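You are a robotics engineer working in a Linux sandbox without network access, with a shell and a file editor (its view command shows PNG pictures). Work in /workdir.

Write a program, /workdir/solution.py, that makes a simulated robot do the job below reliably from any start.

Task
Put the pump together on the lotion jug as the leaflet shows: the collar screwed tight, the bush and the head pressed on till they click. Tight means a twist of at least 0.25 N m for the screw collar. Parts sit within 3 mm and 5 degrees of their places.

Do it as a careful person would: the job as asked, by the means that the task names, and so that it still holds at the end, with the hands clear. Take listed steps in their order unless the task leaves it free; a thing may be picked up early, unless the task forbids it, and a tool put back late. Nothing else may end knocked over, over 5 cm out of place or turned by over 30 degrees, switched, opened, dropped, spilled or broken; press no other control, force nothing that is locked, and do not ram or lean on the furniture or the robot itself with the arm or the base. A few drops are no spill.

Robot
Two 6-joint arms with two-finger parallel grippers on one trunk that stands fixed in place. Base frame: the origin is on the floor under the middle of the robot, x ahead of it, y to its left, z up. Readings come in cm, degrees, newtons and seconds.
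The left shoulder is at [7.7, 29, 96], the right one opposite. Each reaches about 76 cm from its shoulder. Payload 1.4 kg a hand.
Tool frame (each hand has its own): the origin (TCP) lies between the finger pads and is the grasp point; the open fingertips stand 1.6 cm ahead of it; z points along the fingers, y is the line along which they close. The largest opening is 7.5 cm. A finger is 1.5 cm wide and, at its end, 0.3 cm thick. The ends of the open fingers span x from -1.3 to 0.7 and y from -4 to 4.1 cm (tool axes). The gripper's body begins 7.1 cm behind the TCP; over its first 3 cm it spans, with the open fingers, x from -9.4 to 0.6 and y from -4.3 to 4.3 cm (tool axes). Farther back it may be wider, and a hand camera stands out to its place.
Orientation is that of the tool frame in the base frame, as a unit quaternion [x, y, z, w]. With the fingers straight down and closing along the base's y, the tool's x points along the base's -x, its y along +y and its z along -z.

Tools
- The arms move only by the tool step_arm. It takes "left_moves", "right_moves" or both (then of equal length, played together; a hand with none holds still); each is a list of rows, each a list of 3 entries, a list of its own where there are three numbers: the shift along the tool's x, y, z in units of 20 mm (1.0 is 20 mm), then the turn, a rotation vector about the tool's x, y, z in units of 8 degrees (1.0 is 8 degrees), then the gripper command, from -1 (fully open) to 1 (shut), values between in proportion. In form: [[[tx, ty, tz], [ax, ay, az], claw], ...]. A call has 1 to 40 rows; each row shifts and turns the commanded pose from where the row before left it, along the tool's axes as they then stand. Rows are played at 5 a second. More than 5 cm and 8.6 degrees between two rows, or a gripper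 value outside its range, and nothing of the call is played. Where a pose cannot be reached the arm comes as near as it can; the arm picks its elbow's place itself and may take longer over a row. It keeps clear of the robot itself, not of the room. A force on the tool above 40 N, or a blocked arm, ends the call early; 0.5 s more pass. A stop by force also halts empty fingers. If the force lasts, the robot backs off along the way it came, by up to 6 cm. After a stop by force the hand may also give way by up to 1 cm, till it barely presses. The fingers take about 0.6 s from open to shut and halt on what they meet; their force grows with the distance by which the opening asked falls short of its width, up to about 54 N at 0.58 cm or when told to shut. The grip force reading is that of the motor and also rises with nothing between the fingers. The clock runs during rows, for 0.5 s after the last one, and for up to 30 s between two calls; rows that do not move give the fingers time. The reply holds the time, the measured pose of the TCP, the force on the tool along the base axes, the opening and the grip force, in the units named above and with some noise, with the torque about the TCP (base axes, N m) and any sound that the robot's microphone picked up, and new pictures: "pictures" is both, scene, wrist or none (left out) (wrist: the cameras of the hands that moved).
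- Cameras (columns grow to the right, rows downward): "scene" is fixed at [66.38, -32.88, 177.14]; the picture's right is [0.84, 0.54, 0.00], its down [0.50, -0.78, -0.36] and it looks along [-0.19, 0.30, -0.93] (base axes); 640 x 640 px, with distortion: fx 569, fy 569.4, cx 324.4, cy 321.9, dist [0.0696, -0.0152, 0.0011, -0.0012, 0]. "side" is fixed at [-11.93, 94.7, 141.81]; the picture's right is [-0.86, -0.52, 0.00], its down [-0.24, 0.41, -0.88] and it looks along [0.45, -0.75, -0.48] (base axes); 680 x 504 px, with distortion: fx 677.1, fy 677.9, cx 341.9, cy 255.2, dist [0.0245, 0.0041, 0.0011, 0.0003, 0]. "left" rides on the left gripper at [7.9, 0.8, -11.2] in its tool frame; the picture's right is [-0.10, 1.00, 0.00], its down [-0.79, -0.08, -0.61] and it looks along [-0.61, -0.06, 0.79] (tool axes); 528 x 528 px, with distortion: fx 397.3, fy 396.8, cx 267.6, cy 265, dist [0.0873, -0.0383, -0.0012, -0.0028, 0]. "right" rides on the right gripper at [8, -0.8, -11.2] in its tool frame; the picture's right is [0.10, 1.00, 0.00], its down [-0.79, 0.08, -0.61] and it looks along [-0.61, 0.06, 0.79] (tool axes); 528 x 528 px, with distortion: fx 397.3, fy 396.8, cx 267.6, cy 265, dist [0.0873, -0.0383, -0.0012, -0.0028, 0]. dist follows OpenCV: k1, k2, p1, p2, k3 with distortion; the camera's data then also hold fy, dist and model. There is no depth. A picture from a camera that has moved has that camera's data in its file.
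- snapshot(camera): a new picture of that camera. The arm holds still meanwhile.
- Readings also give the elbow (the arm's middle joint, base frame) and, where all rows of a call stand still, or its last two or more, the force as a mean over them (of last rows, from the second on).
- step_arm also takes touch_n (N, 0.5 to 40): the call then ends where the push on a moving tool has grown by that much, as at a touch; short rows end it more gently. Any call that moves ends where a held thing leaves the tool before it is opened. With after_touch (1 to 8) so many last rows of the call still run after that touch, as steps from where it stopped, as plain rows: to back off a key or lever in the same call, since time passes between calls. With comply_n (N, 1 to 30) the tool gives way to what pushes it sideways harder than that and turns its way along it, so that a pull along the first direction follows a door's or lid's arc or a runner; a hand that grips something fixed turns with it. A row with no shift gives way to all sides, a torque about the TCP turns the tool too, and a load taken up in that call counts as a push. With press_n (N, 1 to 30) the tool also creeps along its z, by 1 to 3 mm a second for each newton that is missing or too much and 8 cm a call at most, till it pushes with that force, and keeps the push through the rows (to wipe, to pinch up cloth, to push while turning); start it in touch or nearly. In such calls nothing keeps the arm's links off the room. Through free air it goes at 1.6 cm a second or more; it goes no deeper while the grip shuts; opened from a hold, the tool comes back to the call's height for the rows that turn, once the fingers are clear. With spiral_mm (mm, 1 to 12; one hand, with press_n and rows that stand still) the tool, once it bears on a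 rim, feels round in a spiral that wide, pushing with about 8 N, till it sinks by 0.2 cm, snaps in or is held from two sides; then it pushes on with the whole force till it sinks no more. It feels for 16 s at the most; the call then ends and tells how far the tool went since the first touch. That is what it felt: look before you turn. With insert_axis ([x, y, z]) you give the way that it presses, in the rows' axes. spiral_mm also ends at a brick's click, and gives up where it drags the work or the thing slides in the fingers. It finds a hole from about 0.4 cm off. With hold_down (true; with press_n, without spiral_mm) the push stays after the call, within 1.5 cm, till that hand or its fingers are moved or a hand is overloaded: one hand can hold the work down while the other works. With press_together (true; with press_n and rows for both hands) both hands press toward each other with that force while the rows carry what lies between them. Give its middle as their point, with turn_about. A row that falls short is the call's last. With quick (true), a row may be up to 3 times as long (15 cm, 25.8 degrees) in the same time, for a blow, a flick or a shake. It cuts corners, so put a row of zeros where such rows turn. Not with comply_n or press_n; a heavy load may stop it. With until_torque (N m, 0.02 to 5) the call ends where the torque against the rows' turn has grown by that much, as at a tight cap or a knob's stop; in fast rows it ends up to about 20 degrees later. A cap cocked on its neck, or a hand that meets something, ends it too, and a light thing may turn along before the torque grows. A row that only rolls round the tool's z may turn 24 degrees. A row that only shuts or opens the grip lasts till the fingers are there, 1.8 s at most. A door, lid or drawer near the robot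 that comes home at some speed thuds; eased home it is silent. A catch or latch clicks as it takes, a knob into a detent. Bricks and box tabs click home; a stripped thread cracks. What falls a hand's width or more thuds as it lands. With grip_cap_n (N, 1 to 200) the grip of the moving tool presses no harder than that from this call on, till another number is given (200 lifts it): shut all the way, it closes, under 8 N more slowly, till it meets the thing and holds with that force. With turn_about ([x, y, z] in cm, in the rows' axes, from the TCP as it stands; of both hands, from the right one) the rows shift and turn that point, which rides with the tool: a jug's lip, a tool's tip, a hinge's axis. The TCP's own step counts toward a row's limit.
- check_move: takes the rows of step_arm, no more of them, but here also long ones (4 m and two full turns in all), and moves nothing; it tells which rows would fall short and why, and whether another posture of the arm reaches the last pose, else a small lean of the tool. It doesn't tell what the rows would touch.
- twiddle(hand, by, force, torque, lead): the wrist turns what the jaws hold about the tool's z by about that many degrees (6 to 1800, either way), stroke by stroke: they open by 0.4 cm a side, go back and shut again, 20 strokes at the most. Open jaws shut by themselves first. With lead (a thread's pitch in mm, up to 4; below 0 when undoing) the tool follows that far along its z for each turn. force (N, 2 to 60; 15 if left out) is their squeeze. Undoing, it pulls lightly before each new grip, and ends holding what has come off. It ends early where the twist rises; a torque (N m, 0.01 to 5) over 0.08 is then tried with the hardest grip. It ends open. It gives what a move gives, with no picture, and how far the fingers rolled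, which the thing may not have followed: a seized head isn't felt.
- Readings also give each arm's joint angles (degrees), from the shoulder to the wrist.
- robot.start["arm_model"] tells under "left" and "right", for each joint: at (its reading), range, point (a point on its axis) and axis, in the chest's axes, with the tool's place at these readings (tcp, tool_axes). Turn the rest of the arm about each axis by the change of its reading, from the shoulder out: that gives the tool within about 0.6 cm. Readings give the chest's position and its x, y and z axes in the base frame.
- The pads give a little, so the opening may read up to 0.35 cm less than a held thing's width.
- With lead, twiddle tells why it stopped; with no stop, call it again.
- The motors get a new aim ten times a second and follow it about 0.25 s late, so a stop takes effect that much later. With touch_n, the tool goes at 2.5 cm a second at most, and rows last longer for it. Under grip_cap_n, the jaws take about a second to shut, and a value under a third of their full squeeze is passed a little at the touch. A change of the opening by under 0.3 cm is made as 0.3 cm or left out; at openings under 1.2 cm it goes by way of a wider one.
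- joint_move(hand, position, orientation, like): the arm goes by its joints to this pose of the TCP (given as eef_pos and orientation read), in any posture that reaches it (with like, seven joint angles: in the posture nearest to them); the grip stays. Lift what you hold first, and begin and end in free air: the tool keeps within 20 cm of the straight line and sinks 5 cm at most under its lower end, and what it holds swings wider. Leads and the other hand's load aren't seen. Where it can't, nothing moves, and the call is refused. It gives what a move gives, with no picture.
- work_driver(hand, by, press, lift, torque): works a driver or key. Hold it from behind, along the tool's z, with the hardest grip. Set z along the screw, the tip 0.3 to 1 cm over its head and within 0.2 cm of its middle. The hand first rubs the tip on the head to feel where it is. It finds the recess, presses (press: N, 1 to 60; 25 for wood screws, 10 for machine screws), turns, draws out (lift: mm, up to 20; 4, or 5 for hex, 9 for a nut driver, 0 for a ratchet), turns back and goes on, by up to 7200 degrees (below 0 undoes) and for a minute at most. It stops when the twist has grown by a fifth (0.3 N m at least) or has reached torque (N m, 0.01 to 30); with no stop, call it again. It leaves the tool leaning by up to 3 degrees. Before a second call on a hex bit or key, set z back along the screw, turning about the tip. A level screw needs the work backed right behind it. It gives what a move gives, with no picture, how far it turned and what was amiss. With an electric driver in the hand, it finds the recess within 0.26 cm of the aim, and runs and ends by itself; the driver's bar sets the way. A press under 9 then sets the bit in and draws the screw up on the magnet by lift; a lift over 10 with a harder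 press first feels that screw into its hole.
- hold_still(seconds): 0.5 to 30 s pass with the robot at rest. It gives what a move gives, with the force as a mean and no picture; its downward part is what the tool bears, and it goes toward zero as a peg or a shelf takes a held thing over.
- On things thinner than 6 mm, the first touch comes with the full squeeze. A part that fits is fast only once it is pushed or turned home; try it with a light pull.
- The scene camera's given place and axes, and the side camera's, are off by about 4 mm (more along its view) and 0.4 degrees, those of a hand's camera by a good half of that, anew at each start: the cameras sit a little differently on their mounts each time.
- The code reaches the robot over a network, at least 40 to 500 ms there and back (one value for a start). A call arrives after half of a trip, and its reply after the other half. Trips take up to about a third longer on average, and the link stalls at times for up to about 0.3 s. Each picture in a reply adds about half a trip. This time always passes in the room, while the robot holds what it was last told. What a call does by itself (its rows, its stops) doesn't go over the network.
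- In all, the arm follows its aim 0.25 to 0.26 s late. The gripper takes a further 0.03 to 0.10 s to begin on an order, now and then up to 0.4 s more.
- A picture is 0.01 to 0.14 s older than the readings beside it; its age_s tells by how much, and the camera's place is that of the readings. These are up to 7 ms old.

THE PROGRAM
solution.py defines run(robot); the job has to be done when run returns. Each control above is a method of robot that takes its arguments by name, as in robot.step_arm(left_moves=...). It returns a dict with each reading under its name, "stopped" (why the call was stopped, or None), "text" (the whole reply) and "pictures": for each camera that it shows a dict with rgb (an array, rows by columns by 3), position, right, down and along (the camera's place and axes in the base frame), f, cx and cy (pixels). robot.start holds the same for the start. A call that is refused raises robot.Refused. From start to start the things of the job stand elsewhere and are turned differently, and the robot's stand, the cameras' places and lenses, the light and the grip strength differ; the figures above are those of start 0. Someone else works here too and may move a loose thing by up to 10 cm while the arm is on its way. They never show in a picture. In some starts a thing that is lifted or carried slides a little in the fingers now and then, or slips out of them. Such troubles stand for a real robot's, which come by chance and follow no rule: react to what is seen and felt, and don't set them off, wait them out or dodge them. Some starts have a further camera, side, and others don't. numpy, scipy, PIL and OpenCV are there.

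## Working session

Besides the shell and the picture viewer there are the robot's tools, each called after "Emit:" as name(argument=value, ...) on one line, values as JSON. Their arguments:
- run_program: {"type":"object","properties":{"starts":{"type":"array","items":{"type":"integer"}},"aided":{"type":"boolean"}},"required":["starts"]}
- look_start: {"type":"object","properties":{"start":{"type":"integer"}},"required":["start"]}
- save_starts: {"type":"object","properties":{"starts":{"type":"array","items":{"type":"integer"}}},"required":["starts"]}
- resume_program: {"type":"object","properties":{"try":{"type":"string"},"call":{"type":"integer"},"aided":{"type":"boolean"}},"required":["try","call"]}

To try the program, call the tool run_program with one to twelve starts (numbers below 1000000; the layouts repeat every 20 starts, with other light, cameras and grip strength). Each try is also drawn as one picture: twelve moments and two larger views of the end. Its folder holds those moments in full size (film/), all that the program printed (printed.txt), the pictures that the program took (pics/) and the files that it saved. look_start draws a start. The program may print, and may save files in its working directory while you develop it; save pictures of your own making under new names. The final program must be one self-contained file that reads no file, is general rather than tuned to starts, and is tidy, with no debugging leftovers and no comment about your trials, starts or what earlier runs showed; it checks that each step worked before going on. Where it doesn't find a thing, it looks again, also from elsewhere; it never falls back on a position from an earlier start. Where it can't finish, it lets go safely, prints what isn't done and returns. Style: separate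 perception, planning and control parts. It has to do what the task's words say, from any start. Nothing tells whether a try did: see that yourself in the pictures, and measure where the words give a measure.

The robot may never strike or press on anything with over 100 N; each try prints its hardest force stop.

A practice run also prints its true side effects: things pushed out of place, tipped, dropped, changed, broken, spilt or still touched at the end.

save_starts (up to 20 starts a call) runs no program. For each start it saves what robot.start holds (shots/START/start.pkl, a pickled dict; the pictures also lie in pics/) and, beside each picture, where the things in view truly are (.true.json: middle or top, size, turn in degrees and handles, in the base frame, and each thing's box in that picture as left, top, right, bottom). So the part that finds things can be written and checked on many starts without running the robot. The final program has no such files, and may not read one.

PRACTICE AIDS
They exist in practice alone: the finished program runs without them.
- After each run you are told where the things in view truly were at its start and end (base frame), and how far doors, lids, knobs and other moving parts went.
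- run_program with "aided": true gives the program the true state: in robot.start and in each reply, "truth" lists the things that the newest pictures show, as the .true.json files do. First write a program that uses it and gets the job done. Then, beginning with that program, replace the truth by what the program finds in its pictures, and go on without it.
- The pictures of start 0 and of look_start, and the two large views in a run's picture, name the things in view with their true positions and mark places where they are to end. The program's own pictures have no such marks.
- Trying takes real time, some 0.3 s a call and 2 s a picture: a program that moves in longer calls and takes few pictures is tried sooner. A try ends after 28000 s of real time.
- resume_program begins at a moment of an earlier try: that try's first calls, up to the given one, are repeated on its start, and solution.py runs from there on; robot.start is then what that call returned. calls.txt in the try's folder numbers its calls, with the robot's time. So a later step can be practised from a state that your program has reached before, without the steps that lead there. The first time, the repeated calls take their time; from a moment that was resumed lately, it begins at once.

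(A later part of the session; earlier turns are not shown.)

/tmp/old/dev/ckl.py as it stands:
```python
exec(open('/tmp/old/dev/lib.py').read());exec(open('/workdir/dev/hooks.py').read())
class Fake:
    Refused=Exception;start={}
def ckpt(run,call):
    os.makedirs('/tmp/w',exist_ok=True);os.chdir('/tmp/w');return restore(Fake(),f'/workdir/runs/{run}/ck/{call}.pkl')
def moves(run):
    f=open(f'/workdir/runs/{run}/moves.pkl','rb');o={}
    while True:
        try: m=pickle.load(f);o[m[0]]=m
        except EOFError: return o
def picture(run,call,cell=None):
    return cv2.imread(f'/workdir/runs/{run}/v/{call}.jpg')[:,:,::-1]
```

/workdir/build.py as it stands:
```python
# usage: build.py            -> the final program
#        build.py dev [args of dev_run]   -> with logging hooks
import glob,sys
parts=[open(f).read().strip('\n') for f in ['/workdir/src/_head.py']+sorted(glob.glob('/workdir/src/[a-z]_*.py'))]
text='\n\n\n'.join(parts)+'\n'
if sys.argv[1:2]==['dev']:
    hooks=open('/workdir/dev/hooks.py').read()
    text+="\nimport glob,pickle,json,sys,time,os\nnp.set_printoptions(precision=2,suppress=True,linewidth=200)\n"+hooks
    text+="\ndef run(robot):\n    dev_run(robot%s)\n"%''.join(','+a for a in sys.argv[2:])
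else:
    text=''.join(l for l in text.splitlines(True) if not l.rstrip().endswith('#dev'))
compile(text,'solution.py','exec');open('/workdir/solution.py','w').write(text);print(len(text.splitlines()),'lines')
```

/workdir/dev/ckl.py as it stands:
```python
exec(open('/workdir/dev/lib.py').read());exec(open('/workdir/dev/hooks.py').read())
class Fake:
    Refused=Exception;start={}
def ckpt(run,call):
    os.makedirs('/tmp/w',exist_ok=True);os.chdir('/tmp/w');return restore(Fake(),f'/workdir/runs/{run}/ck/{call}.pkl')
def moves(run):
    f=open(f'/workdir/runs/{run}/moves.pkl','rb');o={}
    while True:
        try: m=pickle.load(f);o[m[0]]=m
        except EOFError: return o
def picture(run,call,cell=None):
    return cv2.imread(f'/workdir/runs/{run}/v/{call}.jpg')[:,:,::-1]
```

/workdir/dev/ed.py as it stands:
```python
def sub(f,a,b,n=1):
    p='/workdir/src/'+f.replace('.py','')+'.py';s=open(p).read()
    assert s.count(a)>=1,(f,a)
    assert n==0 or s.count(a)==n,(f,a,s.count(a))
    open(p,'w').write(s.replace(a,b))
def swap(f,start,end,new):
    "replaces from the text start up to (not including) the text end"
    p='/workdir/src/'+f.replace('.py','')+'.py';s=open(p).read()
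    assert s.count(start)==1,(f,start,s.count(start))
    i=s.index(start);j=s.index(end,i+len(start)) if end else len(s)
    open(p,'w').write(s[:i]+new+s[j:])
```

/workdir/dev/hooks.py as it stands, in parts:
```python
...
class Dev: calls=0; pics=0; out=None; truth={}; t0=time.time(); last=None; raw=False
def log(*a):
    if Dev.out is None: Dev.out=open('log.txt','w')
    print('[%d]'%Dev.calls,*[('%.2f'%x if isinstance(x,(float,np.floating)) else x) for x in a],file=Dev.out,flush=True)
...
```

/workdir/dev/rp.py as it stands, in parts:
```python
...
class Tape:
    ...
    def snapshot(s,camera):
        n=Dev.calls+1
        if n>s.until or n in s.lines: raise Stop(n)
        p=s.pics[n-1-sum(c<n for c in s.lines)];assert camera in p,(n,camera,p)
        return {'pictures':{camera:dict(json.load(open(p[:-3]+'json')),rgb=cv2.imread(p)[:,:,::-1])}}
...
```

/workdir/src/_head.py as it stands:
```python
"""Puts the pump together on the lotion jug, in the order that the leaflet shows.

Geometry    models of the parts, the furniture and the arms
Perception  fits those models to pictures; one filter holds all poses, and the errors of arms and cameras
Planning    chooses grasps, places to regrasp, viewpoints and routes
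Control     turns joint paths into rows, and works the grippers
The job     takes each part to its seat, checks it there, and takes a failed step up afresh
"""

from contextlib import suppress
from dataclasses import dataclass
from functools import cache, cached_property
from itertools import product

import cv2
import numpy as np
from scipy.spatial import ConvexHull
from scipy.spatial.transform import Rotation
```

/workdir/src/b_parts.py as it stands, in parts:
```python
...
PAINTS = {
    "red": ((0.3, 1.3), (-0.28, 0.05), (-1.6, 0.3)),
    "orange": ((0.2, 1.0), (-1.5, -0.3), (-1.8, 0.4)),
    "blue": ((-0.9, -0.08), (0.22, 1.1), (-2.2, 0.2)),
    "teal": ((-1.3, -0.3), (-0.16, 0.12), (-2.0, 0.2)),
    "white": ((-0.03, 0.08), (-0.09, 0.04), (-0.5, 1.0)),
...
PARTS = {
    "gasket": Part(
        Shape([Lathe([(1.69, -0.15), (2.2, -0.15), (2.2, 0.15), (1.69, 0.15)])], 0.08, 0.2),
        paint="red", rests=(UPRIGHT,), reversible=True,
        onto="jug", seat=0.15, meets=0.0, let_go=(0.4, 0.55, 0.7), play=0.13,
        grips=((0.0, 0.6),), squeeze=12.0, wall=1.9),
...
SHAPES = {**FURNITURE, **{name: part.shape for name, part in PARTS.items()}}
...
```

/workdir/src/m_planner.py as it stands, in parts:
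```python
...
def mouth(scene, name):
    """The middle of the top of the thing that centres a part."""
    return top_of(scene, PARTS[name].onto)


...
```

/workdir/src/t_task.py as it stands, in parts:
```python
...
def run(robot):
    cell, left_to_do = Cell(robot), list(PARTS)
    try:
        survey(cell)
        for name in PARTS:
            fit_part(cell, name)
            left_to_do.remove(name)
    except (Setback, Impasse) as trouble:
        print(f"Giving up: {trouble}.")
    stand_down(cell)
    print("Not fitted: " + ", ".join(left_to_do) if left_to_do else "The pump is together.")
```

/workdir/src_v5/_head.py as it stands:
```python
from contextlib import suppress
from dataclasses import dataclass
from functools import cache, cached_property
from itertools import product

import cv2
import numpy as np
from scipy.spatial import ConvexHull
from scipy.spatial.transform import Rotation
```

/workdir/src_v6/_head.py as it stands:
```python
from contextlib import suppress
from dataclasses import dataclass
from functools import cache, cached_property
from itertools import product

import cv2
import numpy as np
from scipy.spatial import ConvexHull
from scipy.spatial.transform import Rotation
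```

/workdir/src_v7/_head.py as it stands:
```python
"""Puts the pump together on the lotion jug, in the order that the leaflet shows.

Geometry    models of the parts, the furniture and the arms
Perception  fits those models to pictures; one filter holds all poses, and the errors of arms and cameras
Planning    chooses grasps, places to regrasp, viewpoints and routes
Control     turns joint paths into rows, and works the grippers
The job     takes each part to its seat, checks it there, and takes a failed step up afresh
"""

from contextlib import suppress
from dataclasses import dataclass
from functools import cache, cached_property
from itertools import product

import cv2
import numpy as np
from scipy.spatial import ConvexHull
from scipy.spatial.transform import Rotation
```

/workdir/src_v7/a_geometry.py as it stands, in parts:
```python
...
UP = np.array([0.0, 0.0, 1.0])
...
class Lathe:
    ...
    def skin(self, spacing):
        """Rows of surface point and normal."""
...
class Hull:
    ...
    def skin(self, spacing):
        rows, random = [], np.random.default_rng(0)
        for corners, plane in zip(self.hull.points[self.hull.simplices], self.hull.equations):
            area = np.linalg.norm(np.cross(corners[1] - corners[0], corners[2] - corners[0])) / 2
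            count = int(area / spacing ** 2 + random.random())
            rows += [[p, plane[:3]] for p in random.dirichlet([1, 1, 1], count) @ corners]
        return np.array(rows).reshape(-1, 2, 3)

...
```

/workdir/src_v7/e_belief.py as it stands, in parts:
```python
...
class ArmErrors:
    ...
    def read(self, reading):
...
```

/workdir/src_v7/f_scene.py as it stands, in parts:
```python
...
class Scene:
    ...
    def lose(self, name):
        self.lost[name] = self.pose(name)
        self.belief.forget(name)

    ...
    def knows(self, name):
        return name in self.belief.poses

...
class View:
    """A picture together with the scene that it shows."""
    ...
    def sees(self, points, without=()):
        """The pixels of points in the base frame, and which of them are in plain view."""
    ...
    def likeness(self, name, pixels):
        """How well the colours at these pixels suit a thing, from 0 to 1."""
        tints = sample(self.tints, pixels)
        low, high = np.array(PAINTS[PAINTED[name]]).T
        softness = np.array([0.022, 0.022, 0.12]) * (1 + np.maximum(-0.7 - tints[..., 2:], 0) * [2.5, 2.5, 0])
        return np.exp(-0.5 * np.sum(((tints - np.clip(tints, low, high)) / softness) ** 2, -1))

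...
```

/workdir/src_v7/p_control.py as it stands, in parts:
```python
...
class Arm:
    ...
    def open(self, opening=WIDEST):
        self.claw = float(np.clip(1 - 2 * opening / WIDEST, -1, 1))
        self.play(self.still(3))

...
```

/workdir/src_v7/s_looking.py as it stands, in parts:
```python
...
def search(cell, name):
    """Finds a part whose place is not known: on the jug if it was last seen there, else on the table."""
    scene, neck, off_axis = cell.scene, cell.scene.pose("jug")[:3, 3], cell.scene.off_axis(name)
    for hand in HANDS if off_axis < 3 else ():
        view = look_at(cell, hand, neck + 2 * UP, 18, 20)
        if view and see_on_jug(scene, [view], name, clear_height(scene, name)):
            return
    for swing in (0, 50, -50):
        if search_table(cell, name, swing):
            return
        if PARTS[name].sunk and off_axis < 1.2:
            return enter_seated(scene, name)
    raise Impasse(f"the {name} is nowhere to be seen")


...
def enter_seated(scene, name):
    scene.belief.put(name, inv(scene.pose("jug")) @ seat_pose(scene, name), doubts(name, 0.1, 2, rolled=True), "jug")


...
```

```bash
cd /workdir; python - <<'E'
exec(open('/workdir/dev/ed.py').read())
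sub('s_looking','''        if PARTS[name].sunk and off_axis < 1.2:
            return enter_seated(scene, name)
''','''        if off_axis < 1.2 and (PARTS[name].sunk or PARTS[name].form == "ball" and "thud" not in scene.sounds):
            return enter_seated(scene, name)        # let go over its seat and nowhere else now, it has gone in
''')
E
cat > /tmp/t2.py <<'E'
exec(open('/workdir/dev/rp.py').read())
import io
for run in sorted(os.path.basename(p) for p in glob.glob('/workdir/runs/042_*')):
    L=open(f'/workdir/runs/{run}/log.txt').read()
    m=re.findall(r'CHECKPOINT before put_on blue ball (\d+)',L)
    sh=re.findall(r'\[(\d+)\]   shows blue ball (\S+ \S+)',L)
    # views around the last look, judged with the checkpoint that follows
    nxt=[int(c) for c in re.findall(r'CHECKPOINT .*? (\d+) real',L) if int(c)>=int(sh[0][0])][0]
    cell=ckpt(run,nxt);s=cell.scene;tp=Tape(run,9999);out=[]
    if s.knows('blue ball'): s.lose('blue ball')
    for n in (int(sh[0][0])-1,int(sh[0][0])):
        Dev.calls=n-1
        p=tp.pics[n-1-sum(c<n for c in tp.lines)];cam='left' if 'left' in p else 'right'
        v=View(s,cam,tp.snapshot(cam)['pictures'][cam])
        r=[]
        for lo in (-1.5,-2.2):
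            PAINTS['blue']=(*PAINTS['blue'][:2],(lo,.2))
            disc = SHAPES['blue ball'].skin[:, 0] * [0.8, 0.8, 0]
            px,seen=v.sees(mouth(s,'blue ball')+disc+.05*UP,['blue ball']);r.append(round(float(v.likeness('blue ball',px).mean()),2))
        out.append((cam,r))
    print(run,sh,out,flush=True)
E
OMP_NUM_THREADS=1 python /tmp/t2.py
```

```text
042_start300 [('401', '1.00 0.06'), ('401', '1.00 0.60')] [('left', [0.06, 0.06]), ('right', [0.6, 0.6])]
042_start301 [('395', '1.00 0.00'), ('395', '1.00 0.55')] [('left', [0.0, 0.0]), ('right', [0.55, 0.55])]
042_start305 [('448', '1.00 0.17')] [('left', [0.17, 0.17]), ('right', [0.62, 0.62])]
042_start306 [('461', '1.00 0.27')] [('left', [0.27, 0.27]), ('right', [0.73, 0.73])]
042_start307 [('413', '1.00 0.26')] [('left', [0.26, 0.26]), ('right', [0.52, 0.52])]
042_start308 [('417', '1.00 0.29')] [('left', [0.29, 0.29]), ('right', [0.55, 0.55])]Traceback (most recent call last):
  File "/tmp/t2.py", line 8, in <module>
    nxt=[int(c) for c in re.findall(r'CHECKPOINT .*? (\d+) real',L) if int(c)>=int(sh[0][0])][0]
        ~~~~~~~~~~~~~~~~~~~~~~~~~~~~~~~~~~~~~~~~~~~~~~~~~~~~~~~~~~~~~~~~~~~~~~~~~~~~~~~~~~~~~^^^
IndexError: list index out of range
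```

```bash
cd /workdir; sed -i 's/    nxt=\[int(c) for c in re.findall(r.CHECKPOINT .\*? (\\d+) real.,L) if int(c)>=int(sh\[0\]\[0\])\]\[0\]/    cs=[int(c) for c in re.findall(r"CHECKPOINT .*? (\\d+) real",L)];nxt=min(cs,key=lambda c:abs(c-int(sh[0][0])))/' /tmp/t2.py; sed -i "s#runs/042_\*#runs/042_start3[12]*#" /tmp/t2.py; OMP_NUM_THREADS=1 python /tmp/t2.py; sed -n 318,345p runs/042_start311/log.txt | cut -c1-200
```

```text
[480]   look right right board 0.86/3/214, leaflet 0.50/1/96, leaflet 0.51/0/97, blue ball 0.97/2/59, clip 0.67/7/242, head? 0.33/0/14, head? 0.55/0/14
[480] blue ball OnJug r 0.2 ->30/40 h1.4 w1.1
[480] CHECKPOINT before put_on blue ball 480 real 964 cpu 126
[481] STOPPED stopped in row 20 (right hand): the held thing left the tool; the commanded pose is now the measured one
[481] SOUND thud
[481] SETBACK blue ball stopped in row 20 (right hand): the held thing left the tool; the commanded pose is now the measured one
[482] SOUND thud, thud
[485] CHECKPOINT before search blue ball 485 real 967 cpu 126
[488]   look left right board 0.90/1/320, leaflet 0.99/2/82, jug 0.38/0/180, jug 0.68/4/173, gasket? 0.79/0/15, barrel? 0.94/1/51, piston 0.75/1/144, bush 0.78/2/305, collar 0.66/0/320
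[488]   shows blue ball 1.00 0.00
[492]   look right holder? 0.97/0/10, left board 0.78/1/320, leaflet 0.99/1/174, jug 0.71/3/236, barrel? 0.96/2/52, piston 0.81/3/116, bush 0.80/1/255, collar 0.80/1/320
[492]   shows blue ball 0.92 0.00
[494]   look right holder 0.80/2/304, left board 0.78/1/320, leaflet 0.97/4/61, jug 0.54/1/219, jug 0.55/0/221, barrel? 0.90/0/11, piston? 0.44/0/9, bush 0.63/1/89, collar? 0.68/0/66
[499]   look left holder 0.59/2/174, left board 0.75/2/320, leaflet 0.98/0/65, jug? 0.46/0/50
[501]   look left holder 0.91/0/100, left board 0.71/4/320, leaflet 0.99/0/75
[504]   look right right board 0.93/2/320, leaflet 0.84/1/51, clip 0.70/0/117, head 0.86/1/256
[507]   look left left board 0.92/1/320, leaflet 0.86/0/148
[509]   look left holder 0.55/2/307, left board 0.53/9/320, left board 0.73/13/320, right board? 0.77/1/51, leaflet 1.00/6/29, jug 0.60/0/163, jug 0.58/0/163, collar? 0.81/0/18
[511]   look left holder 0.87/0/105, left board 0.67/17/320, leaflet 1.00/2/56
[513]   look left left board 0.83/8/320, leaflet? 1.00/1/9
[515]   look left 
[517]   look left holder 0.56/0/166, left board 0.87/6/164, leaflet 0.97/1/95, jug 0.50/0/171, jug 0.49/0/172, barrel? 0.63/1/21, bush? 0.87/1/17, collar 0.73/2/86
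[519]   look left left board 0.88/3/320, leaflet 1.00/1/105
[521]   look left left board 0.88/3/320, leaflet? 0.93/0/31
[523]   look left 
[525]   look left left board? 1.00/0/8, leaflet 0.97/1/110
[527]   look left left board 0.99/0/79, leaflet 1.00/1/90
[529]   look left leaflet 0.67/2/88Traceback (most recent call last):
  File "/tmp/t2.py", line 14, in <module>
    v=View(s,cam,tp.snapshot(cam)['pictures'][cam])
                 ~~~~~~~~~~~^^^^^
  File "<string>", line 23, in snapshot
Stop: 487
```

```bash
cd /workdir; sed -i 's/for n in (int(sh\[0\]\[0\])-1,int(sh\[0\]\[0\])):/for n in sorted({int(a) for a,b in sh}):/' /tmp/t2.py; OMP_NUM_THREADS=1 python /tmp/t2.py; grep -n "clip" runs/042_start318/log.txt | grep -v look | tail -20
```

```text
042_start311 [('488', '1.00 0.00'), ('492', '0.92 0.00')] [('left', [0.0, 0.01]), ('right', [0.0, 0.0])]
042_start313 [('360', '1.00 0.37')] [('right', [0.42, 0.42])]
042_start316 [('424', '1.00 0.13')] [('right', [0.68, 0.68])]
042_start318 [('387', '1.00 0.10'), ('387', '1.00 0.54')] [('right', [0.54, 0.54])]
042_start321 [('522', '1.00 0.09'), ('522', '1.00 0.50')] [('right', [0.5, 0.5])]
042_start322 [('413', '1.00 0.25')] [('right', [0.91, 0.91])]
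20:[21] KNOWN ['gasket', 'barrel', 'steel ball', 'spring', 'piston', 'bush', 'collar', 'blue ball', 'clip', 'head']
275:[387] clip OnTable r 4.8 11/44>66/44 h0.0 w2.6
276:[387] CHECKPOINT before take clip 387 real 831 cpu 83
278:[391]   found clip [ 66.13 -48.41  75.27] tilt 22 support 0.92
279:[391] SETBACK clip the clip does not lie as it seemed to
280:[393] clip OnTable r 5.3 -7/39>51/39 h0.0 w2.6
281:[393] CHECKPOINT before take clip 393 real 842 cpu 89
288:[404] clip OnTable r 3.3 ->54/38 h0.0 w2.6
289:[404] CHECKPOINT before set_down clip 404 real 853 cpu 91
293:[412] clip OnTable r 7.5 -116/4>-16/4 h0.0 w2.6
294:[412] CHECKPOINT before take clip 412 real 870 cpu 96
296:[416]   found clip [ 44.81 -31.61  75.78] tilt 0 support 0.87
297:[416] SETBACK clip the clip does not lie as it seemed to
298:[418] clip OnJug r 1.4 -70/30>28/30 h0.1 w2.6
299:[418] CHECKPOINT before take clip 418 real 877 cpu 97
306:[429] clip OnJug r 0.1 ->28/30 h0.1 w2.6
307:[429] CHECKPOINT before put_on clip 429 real 884 cpu 98
318:[444]   on jug clip True ['0.83/145 0.84/161', '0.78/199 0.71/250']
319:[444] rests clip height -0.03 miss [-0.   -0.07  0.  ] turn 3.49
320:[444] CHECKPOINT clip 444 real 910 cpu 101
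```

```bash
cd /workdir; cat dev/clipyaw.py; for r in runs/034_* runs/039_* runs/042_*; do echo "$(basename $r) $(grep -h 'rests clip' $r/log.txt | sed 's/.*turn//' | tr '\n' ' ') | $(grep -h 'rests head' $r/log.txt | sed 's/.*turn//' | tr '\n' ' ')"; done; ls runs/042_start318; cat runs/042_start318/printed.txt | tail -30
```

```text
# believed yaw of the clip against its seat: after it was fitted, and at the end
exec(open('/workdir/dev/ckl.py').read())
import re
for p in sorted(sum([glob.glob('/workdir/runs/%s_*'%a) for a in sys.argv[1:]],[])):
    run=os.path.basename(p);L=open(p+'/log.txt').read();o=[]
    for tag in ('clip','before put_on head','head'):
        for ck in re.findall(r'CHECKPOINT %s (\d+)'%tag,L)[-1:]:
            s=ckpt(run,int(ck)).scene;o.append('%5.1f'%(heading((inv(seat_pose(s,'clip'))@s.pose('clip'))[:3,0])/DEG))
    if o: print(run,*o,'head %.1f'%(heading((inv(seat_pose(s,'head'))@s.pose('head'))[:3,0])/DEG),'jug %.1f'%(heading(s.pose('jug')[:3,0])/DEG),re.findall(r'head (OnJug \w \S+ ->\S+)',L)[-1:])
034_start260  2.39  | 
034_start261  2.81  | 
034_start265  2.04  | 
034_start266  2.54  | 
034_start267  0.47  | 
034_start268  2.00  | 
034_start269  0.83  | 
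034_start271  0.65  | 
034_start272  0.40  | 
034_start275  1.15  | 
034_start278  1.79  | 
034_start279  0.83  |  1.43 
039_start281  | 
039_start282  1.75  | 
039_start283  0.92  | 
039_start284  1.13  | 
039_start289  1.83  | 
039_start290  1.58  | 
039_start291  1.05  | 
039_start292  1.47  | 
039_start294  0.43  | 
039_start295  0.63  | 
039_start297  1.79  | 
039_start299  0.60  | 
042_start300  0.36  | 
042_start301  1.16  | 
042_start305  0.60  | 
042_start306  1.55  | 
042_start307  0.79  | 
042_start308  1.43  | 
042_start311  | 
042_start313  0.50  | 
042_start316  1.01  | 
042_start318  3.49  | 
042_start321  1.72  | 
042_start322  0.66  | 
calls.txt
ck
film
film.png
log.txt
moves.pkl
pics
printed.txt
replies.txt
solution.py
v
clip: the clip does not lie as it seemed to
clip: the clip does not lie as it seemed to
```

```bash
cd /workdir; python build.py dev "ck='042_start318:444:clip'"; sed -n 440,447p runs/042_start318/calls.txt | cut -c1-200
```

```text
2958 lines
440 934.6 s snapshot
441 936.5 s step_arm
442 939.7 s step_arm
443 939.8 s snapshot
444 940.4 s snapshot
445 947.6 s step_arm
446 949.0 s step_arm
447 955.8 s step_arm
```

Emit:
resume_program(try="042_start318", call=444)

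```text
start 318: the program ran to its end; ended at 1083 s after 79 calls; force stops 0; side effects: none; picture: runs/043_start318/film.png
truly, at the start (base frame, cm): neck gasket middle [45.4, 5.2, 75.7], turned -93.0 degrees; pump barrel middle [50.9, 29.3, 75.8], turned -53.0 degrees; steel ball middle [62.4, 20.6, 75.5], turned 137.0 degrees; pump spring middle [54.1, 12.7, 77.0], turned 165.0 degrees; pump piston middle [42.4, 19.1, 78.3], turned -91.0 degrees; blue ball middle [52.1, -39.2, 75.4], turned -5.0 degrees; lock clip middle [64.4, -49.0, 75.6], turned 111.0 degrees; guide bush middle [41.9, -31.3, 75.7], turned 89.0 degrees; screw collar middle [49.6, -30.8, 75.9], turned 12.0 degrees; pump head middle [46.6, -42.3, 76.2], turned 153.0 degrees; parts board middle [50.3, -40.8, 75.0], turned -85.0 degrees
truly, at the end (base frame, cm): neck gasket middle [52.5, -12.9, 86.7], turned -161.0 degrees; pump barrel middle [52.5, -12.9, 82.1], turned 154.0 degrees; steel ball middle [52.5, -12.9, 81.2], turned -62.0 degrees; pump spring middle [52.5, -13.0, 83.4], turned 141.0 degrees; pump piston middle [52.5, -12.9, 89.1], turned -127.0 degrees; blue ball middle [52.5, -12.9, 91.8], turned 29.0 degrees; lock clip middle [53.3, -13.0, 90.2], turned -93.0 degrees; guide bush middle [52.5, -12.9, 88.3], turned 117.0 degrees; screw collar middle [52.5, -13.0, 86.3], turned -158.0 degrees; pump head middle [50.7, -12.9, 92.6], turned -92.0 degrees; parts board middle [50.3, -40.8, 75.0], turned -85.0 degrees
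clip: the clip does not sit right
```

```bash
cd /workdir; python - <<'E'
exec(open('/workdir/dev/ed.py').read())
sub('t_task','''    except (Setback, Impasse) as trouble:
        print(f"Giving up: {trouble}.")
''','''    except Exception as trouble:        # whatever it is, the hands have to end empty and clear
        print(f"Giving up: {trouble}.")
''')
E
python build.py dev
```

```text
2958 lines
```

Emit:
run_program(starts=[323,324,325,326,327,328,329,330,331,332,333,334])

```text
start 323: the program ran to its end; ended at 1059 s after 494 calls; force stops 0; side effects: none; picture: runs/044_start323/film.png
truly, at the start (base frame, cm): neck gasket middle [38.2, 20.4, 75.7], turned -91.0 degrees; pump barrel middle [69.6, 33.0, 75.7], turned 173.0 degrees; steel ball middle [57.3, 38.2, 75.5], turned -23.0 degrees; pump spring middle [34.1, 31.2, 77.0], turned -97.0 degrees; pump piston middle [49.0, 37.6, 78.3], turned 34.0 degrees; blue ball middle [53.8, -35.6, 75.4], turned -73.0 degrees; lock clip middle [39.3, -39.7, 75.8], turned -52.0 degrees; guide bush middle [52.7, -18.2, 74.9], turned 100.0 degrees; screw collar middle [42.9, -26.7, 75.9], turned 25.0 degrees; pump head middle [50.1, -43.2, 76.2], turned -46.0 degrees; lotion jug middle [47.5, -3.0, 80.9], turned -90.0 degrees; parts board middle [45.3, 27.3, 76.1], turned -91.0 degrees; parts board middle [46.1, -34.3, 75.0], turned -88.0 degrees; jug holder middle [47.5, -3.0, 75.5], turned -90.0 degrees
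truly, at the end (base frame, cm): neck gasket middle [47.4, -2.9, 86.7], turned -56.0 degrees; pump barrel middle [47.5, -2.9, 82.1], turned 89.0 degrees; steel ball middle [47.5, -2.9, 81.2], turned 169.0 degrees; pump spring middle [47.4, -2.9, 83.4], turned -83.0 degrees; pump piston middle [47.5, -2.9, 89.1], turned -23.0 degrees; blue ball middle [47.5, -2.9, 91.8], turned -30.0 degrees; lock clip middle [48.3, -2.9, 90.2], turned -93.0 degrees; guide bush middle [47.5, -2.9, 88.3], turned 96.0 degrees; screw collar middle [47.5, -3.0, 86.3], turned -133.0 degrees; pump head middle [45.7, -2.8, 92.6], turned -92.0 degrees; parts board middle [46.1, -34.3, 75.0], turned -88.0 degrees; parts board middle [45.3, 27.3, 76.1], turned -91.0 degrees

start 324: the program ran to its end; ended at 958 s after 454 calls; force stops 0; side effects: none; picture: runs/044_start324/film.png
truly, at the start (base frame, cm): neck gasket middle [39.4, 22.2, 75.7], turned -101.0 degrees; pump barrel middle [60.7, 30.1, 76.4], turned -57.0 degrees; steel ball middle [34.6, 25.7, 75.5], turned 74.0 degrees; pump spring middle [40.6, 27.6, 77.0], turned -95.0 degrees; pump piston middle [46.0, 25.6, 78.3], turned 149.0 degrees; blue ball middle [39.8, -36.9, 75.4], turned -20.0 degrees; lock clip middle [48.3, -31.1, 75.8], turned -72.0 degrees; guide bush middle [54.6, -18.5, 75.7], turned 126.0 degrees; screw collar middle [61.5, -17.9, 75.6], turned 179.0 degrees; pump head middle [58.1, -34.6, 76.2], turned 42.0 degrees; lotion jug middle [47.5, 2.0, 80.9], turned -90.0 degrees; parts board middle [47.5, 27.8, 76.1], turned -101.0 degrees; jug holder middle [47.5, 2.0, 75.5], turned -90.0 degrees; parts board middle [48.7, -31.1, 75.0], turned -87.0 degrees
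truly, at the end (base frame, cm): neck gasket middle [47.5, 2.0, 86.7], turned -17.0 degrees; pump barrel middle [47.6, 2.0, 82.1], turned -27.0 degrees; steel ball middle [47.6, 2.0, 81.2], turned 39.0 degrees; pump spring middle [47.5, 2.1, 83.4], turned -114.0 degrees; pump piston middle [47.6, 2.0, 89.1], turned 122.0 degrees; blue ball middle [47.5, 2.0, 91.8], turned 23.0 degrees; lock clip middle [48.4, 2.0, 90.2], turned -92.0 degrees; guide bush middle [47.6, 2.0, 88.3], turned 151.0 degrees; screw collar middle [47.5, 2.0, 86.3], turned 8.0 degrees; pump head middle [45.7, 2.1, 92.6], turned -92.0 degrees; parts board middle [48.7, -31.1, 75.0], turned -87.0 degrees; parts board middle [47.5, 27.8, 76.1], turned -100.0 degrees

start 325: the program ran to its end; ended at 1012 s after 487 calls; force stops 0; side effects: none; picture: runs/044_start325/film.png
truly, at the start (base frame, cm): neck gasket middle [34.0, 29.8, 75.7], turned -96.0 degrees; pump barrel middle [57.2, 43.8, 75.8], turned 76.0 degrees; steel ball middle [37.2, 40.6, 75.5], turned 71.0 degrees; pump spring middle [50.5, 19.8, 75.2], turned 173.0 degrees; pump piston middle [39.6, 33.7, 78.3], turned -108.0 degrees; blue ball middle [37.9, -17.3, 75.4], turned -177.0 degrees; lock clip middle [45.3, -21.7, 75.8], turned 95.0 degrees; guide bush middle [28.6, -20.5, 75.5], turned 81.0 degrees; screw collar middle [55.5, -34.3, 75.7], turned 176.0 degrees; pump head middle [55.5, -22.6, 75.4], turned -87.0 degrees; lotion jug middle [42.5, 7.0, 80.9], turned -90.0 degrees; parts board middle [41.7, 36.1, 76.1], turned -96.0 degrees; jug holder middle [42.5, 7.0, 75.5], turned -90.0 degrees; parts board middle [43.0, -22.2, 75.0], turned -92.0 degrees
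truly, at the end (base frame, cm): neck gasket middle [42.5, 7.1, 86.7], turned 135.0 degrees; pump barrel middle [42.5, 7.1, 82.1], turned -20.0 degrees; steel ball middle [42.5, 7.1, 81.2], turned -32.0 degrees; pump piston middle [42.5, 7.1, 89.1], turned -154.0 degrees; blue ball middle [42.5, 7.2, 91.8], turned -132.0 degrees; lock clip middle [43.2, 7.1, 90.2], turned -92.0 degrees; guide bush middle [42.5, 7.1, 88.3], turned -20.0 degrees; screw collar middle [42.5, 7.0, 86.3], turned 32.0 degrees; pump head middle [40.7, 7.2, 92.6], turned -93.0 degrees; parts board middle [41.8, 36.0, 76.1], turned -96.0 degrees; parts board middle [43.0, -22.2, 75.0], turned -92.0 degrees

start 326: the program ran to its end; ended at 1130 s after 483 calls; force stops 0; side effects: none; picture: runs/044_start326/film.png
truly, at the start (base frame, cm): neck gasket middle [36.0, 24.0, 75.7], turned -97.0 degrees; pump barrel middle [44.1, 28.6, 76.5], turned 105.0 degrees; steel ball middle [54.5, 27.8, 75.5], turned 71.0 degrees; pump spring middle [36.0, 29.4, 77.0], turned -79.0 degrees; pump piston middle [52.3, 18.9, 78.3], turned -106.0 degrees; blue ball middle [37.2, -40.5, 75.4], turned -159.0 degrees; lock clip middle [46.2, -31.6, 75.8], turned 147.0 degrees; guide bush middle [40.6, -20.0, 75.3], turned 119.0 degrees; screw collar middle [50.0, -19.8, 75.8], turned -69.0 degrees; pump head middle [54.7, -28.1, 76.2], turned -88.0 degrees; parts board middle [48.3, -33.3, 75.0], turned -86.0 degrees; parts board middle [43.8, 30.1, 76.1], turned -97.0 degrees
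truly, at the end (base frame, cm): neck gasket middle [42.6, -3.0, 86.7], turned -54.0 degrees; pump barrel middle [42.6, -3.0, 82.1], turned 12.0 degrees; steel ball middle [42.6, -3.0, 81.2], turned 42.0 degrees; pump spring middle [42.6, -3.1, 83.4], turned -131.0 degrees; pump piston middle [42.6, -3.0, 89.1], turned -144.0 degrees; blue ball middle [42.7, -3.0, 91.8], turned -116.0 degrees; lock clip middle [43.4, -3.1, 90.2], turned -94.0 degrees; guide bush middle [42.6, -3.0, 88.3], turned 75.0 degrees; screw collar middle [42.5, -3.0, 86.3], turned 50.0 degrees; pump head middle [40.8, -2.9, 92.6], turned -93.0 degrees; parts board middle [43.8, 30.1, 76.1], turned -97.0 degrees; parts board middle [48.3, -33.3, 75.0], turned -86.0 degrees
bush: the bush does not lie as it seemed to
clip: the clip does not sit right

start 327: the program ran to its end; ended at 1116 s after 473 calls; force stops 0; side effects: none; picture: runs/044_start327/film.png
truly, at the start (base frame, cm): neck gasket middle [38.1, 21.9, 75.7], turned -94.0 degrees; pump barrel middle [57.8, 16.8, 76.4], turned -80.0 degrees; steel ball middle [42.3, 18.5, 75.5], turned 163.0 degrees; pump spring middle [54.3, 25.7, 77.0], turned -1.0 degrees; pump piston middle [41.1, 34.5, 78.3], turned 139.0 degrees; blue ball middle [58.4, -30.0, 74.6], turned -58.0 degrees; lock clip middle [33.7, -40.1, 75.8], turned -40.0 degrees; guide bush middle [37.2, -19.7, 75.7], turned -23.0 degrees; screw collar middle [46.7, -18.4, 75.8], turned 28.0 degrees; pump head middle [53.9, -40.7, 76.2], turned -171.0 degrees; parts board middle [42.5, -32.0, 75.0], turned -90.0 degrees; parts board middle [45.5, 28.4, 76.1], turned -94.0 degrees
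truly, at the end (base frame, cm): neck gasket middle [42.6, -3.0, 86.7], turned -42.0 degrees; pump barrel middle [42.5, -2.9, 82.1], turned -27.0 degrees; pump spring middle [42.5, -2.9, 83.4], turned -45.0 degrees; pump piston middle [42.5, -2.9, 89.1], turned 83.0 degrees; blue ball middle [42.6, -2.9, 91.8], turned -30.0 degrees; lock clip middle [43.2, -2.9, 90.2], turned -93.0 degrees; guide bush middle [42.5, -2.9, 88.3], turned -8.0 degrees; screw collar middle [42.5, -3.0, 86.3], turned 158.0 degrees; pump head middle [40.7, -2.8, 92.6], turned -93.0 degrees; parts board middle [42.5, -32.0, 75.0], turned -90.0 degrees; parts board middle [45.6, 28.4, 76.1], turned -94.0 degrees

start 328: the program ran to its end; ended at 1072 s after 539 calls; force stops 0; side effects: none; picture: runs/044_start328/film.png
truly, at the start (base frame, cm): neck gasket middle [44.9, 20.8, 75.7], turned -86.0 degrees; pump barrel middle [76.9, 30.3, 75.7], turned 159.0 degrees; steel ball middle [62.5, 22.9, 75.5], turned -8.0 degrees; pump spring middle [49.6, 28.0, 77.0], turned -166.0 degrees; pump piston middle [40.5, 35.2, 78.3], turned 40.0 degrees; blue ball middle [41.4, -39.3, 75.4], turned -84.0 degrees; lock clip middle [50.3, -30.3, 75.8], turned -150.0 degrees; guide bush middle [40.0, -34.5, 75.7], turned -76.0 degrees; screw collar middle [40.6, -26.2, 75.8], turned -41.0 degrees; pump head middle [68.5, -35.4, 75.3], turned 114.0 degrees; parts board middle [52.2, -35.6, 75.0], turned -104.0 degrees; parts board middle [51.5, 28.2, 76.1], turned -86.0 degrees
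truly, at the end (base frame, cm): neck gasket middle [52.5, -3.1, 86.7], turned -33.0 degrees; pump barrel middle [52.5, -3.0, 82.1], turned 79.0 degrees; steel ball middle [52.5, -3.0, 81.2], turned -62.0 degrees; pump spring middle [52.5, -3.0, 83.4], turned 175.0 degrees; pump piston middle [52.5, -3.1, 89.1], turned 36.0 degrees; blue ball middle [52.5, -3.0, 91.8], turned -68.0 degrees; lock clip middle [53.2, -3.1, 90.2], turned -93.0 degrees; guide bush middle [52.5, -3.0, 88.3], turned -89.0 degrees; screw collar middle [52.5, -3.0, 86.3], turned -164.0 degrees; pump head middle [50.6, -2.9, 92.6], turned -94.0 degrees; parts board middle [52.2, -35.6, 75.0], turned -104.0 degrees; parts board middle [51.5, 28.2, 76.1], turned -86.0 degrees
head: the head does not line up

start 329: the program ran to its end; ended at 1034 s after 463 calls; force stops 0; side effects: none; picture: runs/044_start329/film.png
truly, at the start (base frame, cm): neck gasket middle [38.5, 21.2, 75.7], turned -88.0 degrees; pump barrel middle [47.4, 25.2, 76.5], turned 97.0 degrees; steel ball middle [58.1, 14.9, 74.7], turned -51.0 degrees; pump spring middle [57.3, 22.4, 77.0], turned -113.0 degrees; pump piston middle [55.7, 32.4, 78.3], turned 180.0 degrees; blue ball middle [43.3, -38.1, 75.4], turned -124.0 degrees; lock clip middle [49.8, -32.3, 75.8], turned 170.0 degrees; guide bush middle [60.9, -20.2, 75.7], turned -107.0 degrees; screw collar middle [42.7, -23.1, 75.9], turned 149.0 degrees; pump head middle [50.1, -39.4, 76.2], turned -113.0 degrees; lotion jug middle [47.5, -3.0, 80.9], turned -90.0 degrees; jug holder middle [47.5, -3.0, 75.5], turned -90.0 degrees; parts board middle [47.2, -29.0, 75.0], turned -96.0 degrees; parts board middle [45.3, 28.4, 76.1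], turned -88.0 degrees
truly, at the end (base frame, cm): neck gasket middle [47.5, -3.0, 86.7], turned -31.0 degrees; pump barrel middle [47.5, -2.9, 82.1], turned 34.0 degrees; steel ball middle [47.5, -2.9, 81.2], turned -166.0 degrees; pump spring middle [47.6, -3.0, 83.4], turned -147.0 degrees; pump piston middle [47.5, -2.9, 89.1], turned 135.0 degrees; blue ball middle [47.5, -2.9, 91.8], turned -70.0 degrees; lock clip middle [48.3, -3.0, 90.2], turned -92.0 degrees; guide bush middle [47.5, -2.9, 88.3], turned -91.0 degrees; screw collar middle [47.5, -3.0, 86.3], turned -27.0 degrees; pump head middle [45.7, -2.8, 92.6], turned -92.0 degrees; parts board middle [45.3, 28.4, 76.1], turned -88.0 degrees; parts board middle [47.2, -29.0, 75.0], turned -96.0 degrees
barrel: the fingers did not shut on the barrel

start 330: the program ran to its end; ended at 1053 s after 464 calls; force stops 0; side effects: none; picture: runs/044_start330/film.png
truly, at the start (base frame, cm): neck gasket middle [29.5, 18.5, 75.7], turned -100.0 degrees; pump barrel middle [47.0, 18.6, 76.4], turned 60.0 degrees; steel ball middle [40.5, 24.5, 75.5], turned 129.0 degrees; pump spring middle [43.6, 32.9, 77.0], turned 96.0 degrees; pump piston middle [44.6, 10.3, 78.3], turned 119.0 degrees; blue ball middle [34.5, -34.5, 75.4], turned 44.0 degrees; lock clip middle [34.1, -40.5, 75.8], turned -152.0 degrees; guide bush middle [27.1, -30.8, 75.7], turned -11.0 degrees; screw collar middle [30.8, -48.9, 75.9], turned 134.0 degrees; pump head middle [51.0, -42.9, 76.2], turned 136.0 degrees; lotion jug middle [37.5, -8.0, 80.9], turned -90.0 degrees; jug holder middle [37.5, -8.0, 75.5], turned -90.0 degrees; parts board middle [38.2, -36.9, 75.0], turned -86.0 degrees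; parts board middle [37.6, 24.2, 76.1], turned -100.0 degrees; leaflet middle [69.7, -6.0, 87.3], turned -86.0 degrees
truly, at the end (base frame, cm): neck gasket middle [37.6, -8.0, 86.7], turned -38.0 degrees; pump barrel middle [37.5, -8.0, 82.1], turned -4.0 degrees; steel ball middle [37.5, -8.0, 81.2], turned -57.0 degrees; pump spring middle [37.5, -7.9, 83.4], turned 35.0 degrees; pump piston middle [37.5, -8.0, 89.1], turned 86.0 degrees; blue ball middle [37.5, -8.0, 91.8], turned 91.0 degrees; lock clip middle [38.2, -8.0, 90.2], turned -93.0 degrees; guide bush middle [37.5, -8.0, 88.3], turned -22.0 degrees; screw collar middle [37.5, -8.0, 86.3], turned 25.0 degrees; pump head middle [35.6, -7.9, 92.6], turned -93.0 degrees; parts board middle [38.2, -36.9, 75.0], turned -86.0 degrees; parts board middle [37.6, 24.2, 76.1], turned -100.0 degrees; lotion jug middle [37.5, -8.0, 80.9], turned -93.0 degrees
steel ball: the arm has fallen short of a pose
piston: the piston does not lie as it seemed to

start 331: the program ran to its end; ended at 1661 s after 746 calls; force stops 0; side effects: none; picture: runs/044_start331/film.png
truly, at the start (base frame, cm): neck gasket middle [47.3, 19.1, 75.7], turned -85.0 degrees; pump barrel middle [64.9, 14.8, 76.4], turned -143.0 degrees; steel ball middle [53.7, 12.7, 74.7], turned 162.0 degrees; pump spring middle [37.5, 32.3, 75.2], turned -74.0 degrees; pump piston middle [43.8, 32.2, 78.3], turned 109.0 degrees; blue ball middle [62.8, -39.5, 75.4], turned 171.0 degrees; lock clip middle [66.5, -34.5, 75.3], turned -7.0 degrees; guide bush middle [41.8, -17.9, 75.3], turned -86.0 degrees; screw collar middle [38.5, -39.6, 75.7], turned -5.0 degrees; pump head middle [53.1, -37.2, 76.2], turned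 19.0 degrees; parts board middle [53.7, 26.6, 76.1], turned -85.0 degrees; parts board middle [52.5, -32.0, 75.0], turned -90.0 degrees
truly, at the end (base frame, cm): pump barrel middle [52.5, -3.0, 82.1], turned 31.0 degrees; pump piston middle [52.5, -3.0, 89.1], turned 100.0 degrees; lock clip middle [53.2, -3.0, 90.2], turned -89.0 degrees; guide bush middle [52.5, -3.0, 88.3], turned -121.0 degrees; screw collar middle [52.5, -3.0, 86.3], turned 138.0 degrees; pump head middle [50.6, -3.0, 92.6], turned -91.0 degrees; parts board middle [52.5, -32.0, 75.0], turned -90.0 degrees; parts board middle [53.7, 26.6, 76.1], turned -85.0 degrees
bush: the bush cannot be made out
clip: the clip does not lie as it seemed to
head: the head met something on its way down
head: the head met something on its way down
head: the head met something on its way down
head: the head does not lie as it seemed to
head: the head cannot be made out
head: the head cannot be made out
head: the head cannot be made out
head: the head cannot be made out
head: the head cannot be made out
head: the head cannot be made out

start 332: the program ran to its end; ended at 1041 s after 511 calls; force stops 0; side effects: none; picture: runs/044_start332/film.png
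truly, at the start (base frame, cm): neck gasket middle [41.2, 11.5, 75.7], turned -96.0 degrees; pump barrel middle [48.2, 20.6, 76.5], turned 64.0 degrees; steel ball middle [50.0, 14.4, 75.5], turned -95.0 degrees; pump spring middle [62.6, 2.4, 75.2], turned -108.0 degrees; pump piston middle [61.4, 28.0, 78.3], turned 124.0 degrees; blue ball middle [35.8, -43.7, 75.4], turned -63.0 degrees; lock clip middle [52.1, -33.4, 75.8], turned 80.0 degrees; guide bush middle [36.0, -26.5, 75.7], turned -35.0 degrees; screw collar middle [47.6, -24.6, 75.9], turned -170.0 degrees; pump head middle [45.3, -42.2, 76.2], turned 156.0 degrees; lotion jug middle [47.5, -8.0, 80.9], turned -90.0 degrees; jug holder middle [47.5, -8.0, 75.5], turned -90.0 degrees; parts board middle [45.8, -36.5, 75.0], turned -93.0 degrees; parts board middle [48.9, 17.8, 76.1], turned -96.0 degrees
truly, at the end (base frame, cm): neck gasket middle [47.5, -8.0, 86.7], turned -147.0 degrees; pump barrel middle [47.5, -8.0, 82.1], turned 63.0 degrees; steel ball middle [47.5, -8.0, 81.2], turned 50.0 degrees; pump spring middle [47.5, -8.0, 83.4], turned -9.0 degrees; pump piston middle [47.6, -8.0, 89.1], turned 73.0 degrees; blue ball middle [47.6, -8.0, 91.8], turned -56.0 degrees; lock clip middle [48.3, -8.1, 90.2], turned -92.0 degrees; guide bush middle [47.5, -8.0, 88.3], turned -8.0 degrees; screw collar middle [47.5, -8.0, 86.3], turned 5.0 degrees; pump head middle [45.7, -7.9, 92.6], turned -92.0 degrees; parts board middle [45.8, -36.5, 75.0], turned -93.0 degrees; parts board middle [48.9, 17.8, 76.1], turned -96.0 degrees
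spring: the spring does not lie as it seemed to

start 333: the program ran to its end; ended at 1007 s after 486 calls; force stops 0; side effects: none; picture: runs/044_start333/film.png
truly, at the start (base frame, cm): neck gasket middle [38.0, 32.1, 75.7], turned -108.0 degrees; pump barrel middle [51.3, 23.6, 76.5], turned 126.0 degrees; steel ball middle [46.8, 40.8, 75.5], turned -27.0 degrees; pump spring middle [53.1, 42.4, 77.0], turned -161.0 degrees; pump piston middle [44.4, 28.2, 78.3], turned -38.0 degrees; blue ball middle [53.7, -22.7, 75.4], turned 148.0 degrees; lock clip middle [35.7, -25.9, 75.8], turned -159.0 degrees; guide bush middle [45.3, -12.9, 75.7], turned -34.0 degrees; screw collar middle [54.6, -9.9, 75.8], turned 113.0 degrees; pump head middle [44.5, -20.6, 76.2], turned 59.0 degrees; lotion jug middle [42.5, 7.0, 80.9], turned -90.0 degrees; parts board middle [46.8, 36.5, 76.1], turned -108.0 degrees; jug holder middle [42.5, 7.0, 75.5], turned -90.0 degrees; parts board middle [47.4, -21.8, 75.0], turned -105.0 degrees
truly, at the end (base frame, cm): neck gasket middle [42.5, 7.0, 86.7], turned 124.0 degrees; pump barrel middle [42.5, 7.0, 82.1], turned 110.0 degrees; steel ball middle [42.5, 7.0, 81.2], turned 38.0 degrees; pump spring middle [42.4, 7.0, 83.4], turned 146.0 degrees; pump piston middle [42.5, 7.0, 89.1], turned -70.0 degrees; lock clip middle [43.2, 7.0, 90.2], turned -93.0 degrees; guide bush middle [42.5, 7.0, 88.3], turned -17.0 degrees; screw collar middle [42.5, 7.0, 86.3], turned -80.0 degrees; pump head middle [40.7, 7.1, 92.6], turned -94.0 degrees; parts board middle [46.8, 36.5, 76.1], turned -108.0 degrees; parts board middle [47.4, -21.8, 75.0], turned -105.0 degrees
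barrel: the jug cannot be made out

start 334: the program ran to its end; ended at 1100 s after 502 calls; force stops 0; side effects: none; picture: runs/044_start334/film.png
truly, at the start (base frame, cm): neck gasket middle [37.3, 23.1, 75.7], turned -89.0 degrees; pump barrel middle [54.9, 31.6, 76.4], turned 128.0 degrees; steel ball middle [51.9, 19.0, 75.5], turned 115.0 degrees; pump spring middle [33.7, 34.5, 77.0], turned 42.0 degrees; pump piston middle [29.1, 13.0, 77.5], turned -168.0 degrees; blue ball middle [37.9, -27.5, 75.4], turned 165.0 degrees; lock clip middle [25.7, -31.2, 75.0], turned -77.0 degrees; guide bush middle [32.7, -21.3, 75.7], turned 140.0 degrees; screw collar middle [51.8, -26.3, 75.9], turned 121.0 degrees; pump head middle [51.6, -35.5, 76.2], turned 35.0 degrees; lotion jug middle [42.5, -3.0, 80.9], turned -90.0 degrees; jug holder middle [42.5, -3.0, 75.5], turned -90.0 degrees; parts board middle [41.4, -30.8, 75.0], turned -99.0 degrees; parts board middle [44.2, 30.2, 76.1], turned -89.0 degrees
truly, at the end (base frame, cm): neck gasket middle [42.5, -3.0, 86.7], turned -44.0 degrees; pump barrel middle [42.5, -3.0, 82.1], turned -3.0 degrees; pump spring middle [42.5, -3.1, 83.4], turned -62.0 degrees; pump piston middle [42.5, -3.0, 89.1], turned 161.0 degrees; blue ball middle [42.6, -3.1, 91.8], turned -172.0 degrees; lock clip middle [43.3, -3.0, 90.2], turned -92.0 degrees; guide bush middle [42.5, -3.0, 88.3], turned 163.0 degrees; screw collar middle [42.5, -3.0, 86.3], turned -38.0 degrees; pump head middle [40.7, -2.9, 92.6], turned -93.0 degrees; parts board middle [41.4, -30.8, 75.0], turned -99.0 degrees; parts board middle [44.2, 30.2, 76.1], turned -89.0 degrees
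barrel: the fingers did not shut on the barrel
barrel: the fingers did not shut on the barrel
barrel: the fingers did not shut on the barrel
```

```bash
cd /workdir; grep -v "  look" runs/044_start331/log.txt | sed -n '/CHECKPOINT blue ball/,$p' | grep -v CHECKPOINT | cut -c1-170
```

```text
[418] clip OnTable r 8.2 -0/40>-28/42 h0.0 w3.7
[426] grasp error [-0.03 -0.08 -0.05  0.18 -0.15 -0.05]
[427] opening 3.29 3.71
[429] clip OnTable r 3.5 ->-28/43 h0.0 w3.4
[437] clip OnTable r 7.4 12/15>-25/20 h0.0 w2.6
[440]   found clip [ 43.53 -24.35  75.78] tilt 0 support 0.84
[440] SETBACK clip the clip does not lie as it seemed to
[442] clip OnJug r 1.7 56/40>-2/40 h0.1 w2.6
[450] grasp error [ 0.2   0.07  0.15  0.   -0.21  0.25]
[451] opening 2.52 2.56
[453] clip OnJug r 0.4 ->-0/39 h0.1 w2.6
[461] miss [0.02 0.16 0.  ] turn 0.77 height 0.16
[465] miss [ 0.06 -0.03  0.  ] turn 0.28 height -0.08
[466] down 0 [-0.03  0.16  0.  ] 1.66 probe 1.80 lean 0.26
[468] down at 0.04 for 0.15
[472]   on jug clip True ['0.80/136 0.81/142', '0.73/201 0.74/208']
[472] rests clip height 0.01 miss [-0.12 -0.04  0.  ] turn 1.62
[472] head OnTable r 2.9 94/0>-23/0 h0.0 w3.8
[481] grasp error [ 0.29  0.01  0.26  0.02 -0.31 -0.09]
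[482] opening 3.66 3.76
[484] head OnTable r 3.2 ->-24/1 h0.3 w3.8
[493] head OnJug r 0.6 7/39>13/40 h0.0 w3.8
[501] grasp error [ 0.11 -0.01 -0.    0.12 -0.23 -0.18]
[502] opening 3.66 3.76
[504] head OnJug r 0.3 ->13/40 h0.0 w3.8
[512] miss [0.15 0.06 0.  ] turn 0.32 height -0.14
[516] miss [ 0.12 -0.05  0.  ] turn 0.33 height -0.08
[520] miss [ 0.13 -0.04  0.  ] turn 0.56 height -0.01
[524] miss [-0.04 -0.02  0.  ] turn 0.27 height 0.06
[525] down 0 [-0.55 -0.25  0.  ] 1.31 probe 0.45 lean 0.30
[530] down 1 [-0.07  0.13  0.  ] 1.14 probe 0.45 lean 0.42
[535] down 2 [-0.85 -0.22  0.  ] 1.21 probe 0.45 lean 0.69
[540] down 3 [-0.57 -0.18  0.  ] 1.20 probe 0.45 lean 0.81
[545] down 4 [-0.51  0.07  0.  ] 1.20 probe 0.45 lean 0.98
[550] down 5 [-0.43 -0.12  0.  ] 1.11 probe 0.45 lean 1.19
[555] down 6 [-0.55  0.11  0.  ] 1.08 probe 0.45 lean 1.23
[556] down at 1.37 for 0.45
[556] SETBACK head the head met something on its way down
[559] head OnJug r 1.4 ->9/57 h0.0 w3.7
[568] miss [0.13 0.07 0.  ] turn 0.24 height 0.08
[572] miss [ 0.09 -0.2   0.  ] turn 0.43 height 0.12
[576] miss [ 0.09 -0.11  0.  ] turn 0.38 height -0.10
[580] miss [0.03 0.02 0.  ] turn 0.39 height -0.08
[581] down 0 [-0.26 -0.01  0.  ] 1.01 probe 0.45 lean 1.58
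[582] down at 1.21 for 0.45
[582] SETBACK head the head met something on its way down
[585] head OnJug r 2.4 ->8/62 h0.0 w3.7
[594] miss [ 0.05 -0.04  0.  ] turn 0.32 height -0.01
[595] down 0 [-0.45  0.01  0.  ] 1.03 probe 0.45 lean 1.58
[596] down at 1.24 for 0.45
[596] SETBACK head the head met something on its way down
[599] head OnTable r 0.3 ->7/30 h0.0 w3.7
[608] head OnJug r 2.6 11/4>12/40 h0.0 w3.8
[612]   found head [ 43.62 -24.78  75.44] tilt 0 support 0.54
[612] SETBACK head the head does not lie as it seemed to
[614] head OnJug l 1.9 -43/50>-48/50 h0.0 w3.8
[621] SETBACK head the head cannot be made out
[627]   found head [ 43.55 -25.06  76.58] tilt 14 support 0.69
[627] head OnJug l 2.7 -46/53>-48/40 h0.0 w3.8
[634] SETBACK head the head cannot be made out
[641]   found head [ 44.12 -25.03  75.44] tilt 19 support 0.67
[641] head OnJug l 5.5 -34/57>-33/40 h0.0 w3.8
[648] SETBACK head the head cannot be made out
[655]   found head [ 43.54 -25.19  76.55] tilt 13 support 0.68
[655] head OnJug r 3.3 40/50>42/40 h0.0 w3.8
[660] SETBACK head the head cannot be made out
[672]   found head [ 44.12 -24.92  75.52] tilt 16 support 0.65
[672] head OnJug l 5.2 -18/56>-18/40 h0.0 w3.8
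[679] SETBACK head the head cannot be made out
[686]   found head [ 44.07 -25.04  75.53] tilt 21 support 0.65
[686] head OnJug r 6.6 23/50>27/30 h0.0 w3.8
[691] SETBACK head the head cannot be made out
[696]   found head [ 43.6  -25.18  76.69] tilt 26 support 0.84
[696] head OnJug l 6.3 -48/57>-48/40 h0.0 w3.8
[706] grasp error [ 0.06  0.12 -0.1   0.23 -0.04  0.32]
[707] opening 3.66 3.76
[709] head OnJug l 0.4 ->-49/40 h0.0 w3.8
[717] miss [-0.47 -0.07  0.  ] turn 0.73 height -0.14
[721] miss [ 0.06 -0.24  0.  ] turn 0.64 height -0.05
[725] miss [0.11 0.08 0.  ] turn 0.31 height -0.27
[729] miss [-0.09 -0.06  0.  ] turn 0.49 height -0.42
[730] down 0 [0.02 0.26 0.  ] 0.93 probe 0.45 lean 0.30
[731] down at 0.98 for 0.45
[736] SOUND snap
[741]   on jug head True ['0.76/290', '0.75/262']
[746] END DONE real 1331 cpu 228 sim 1661.40
```

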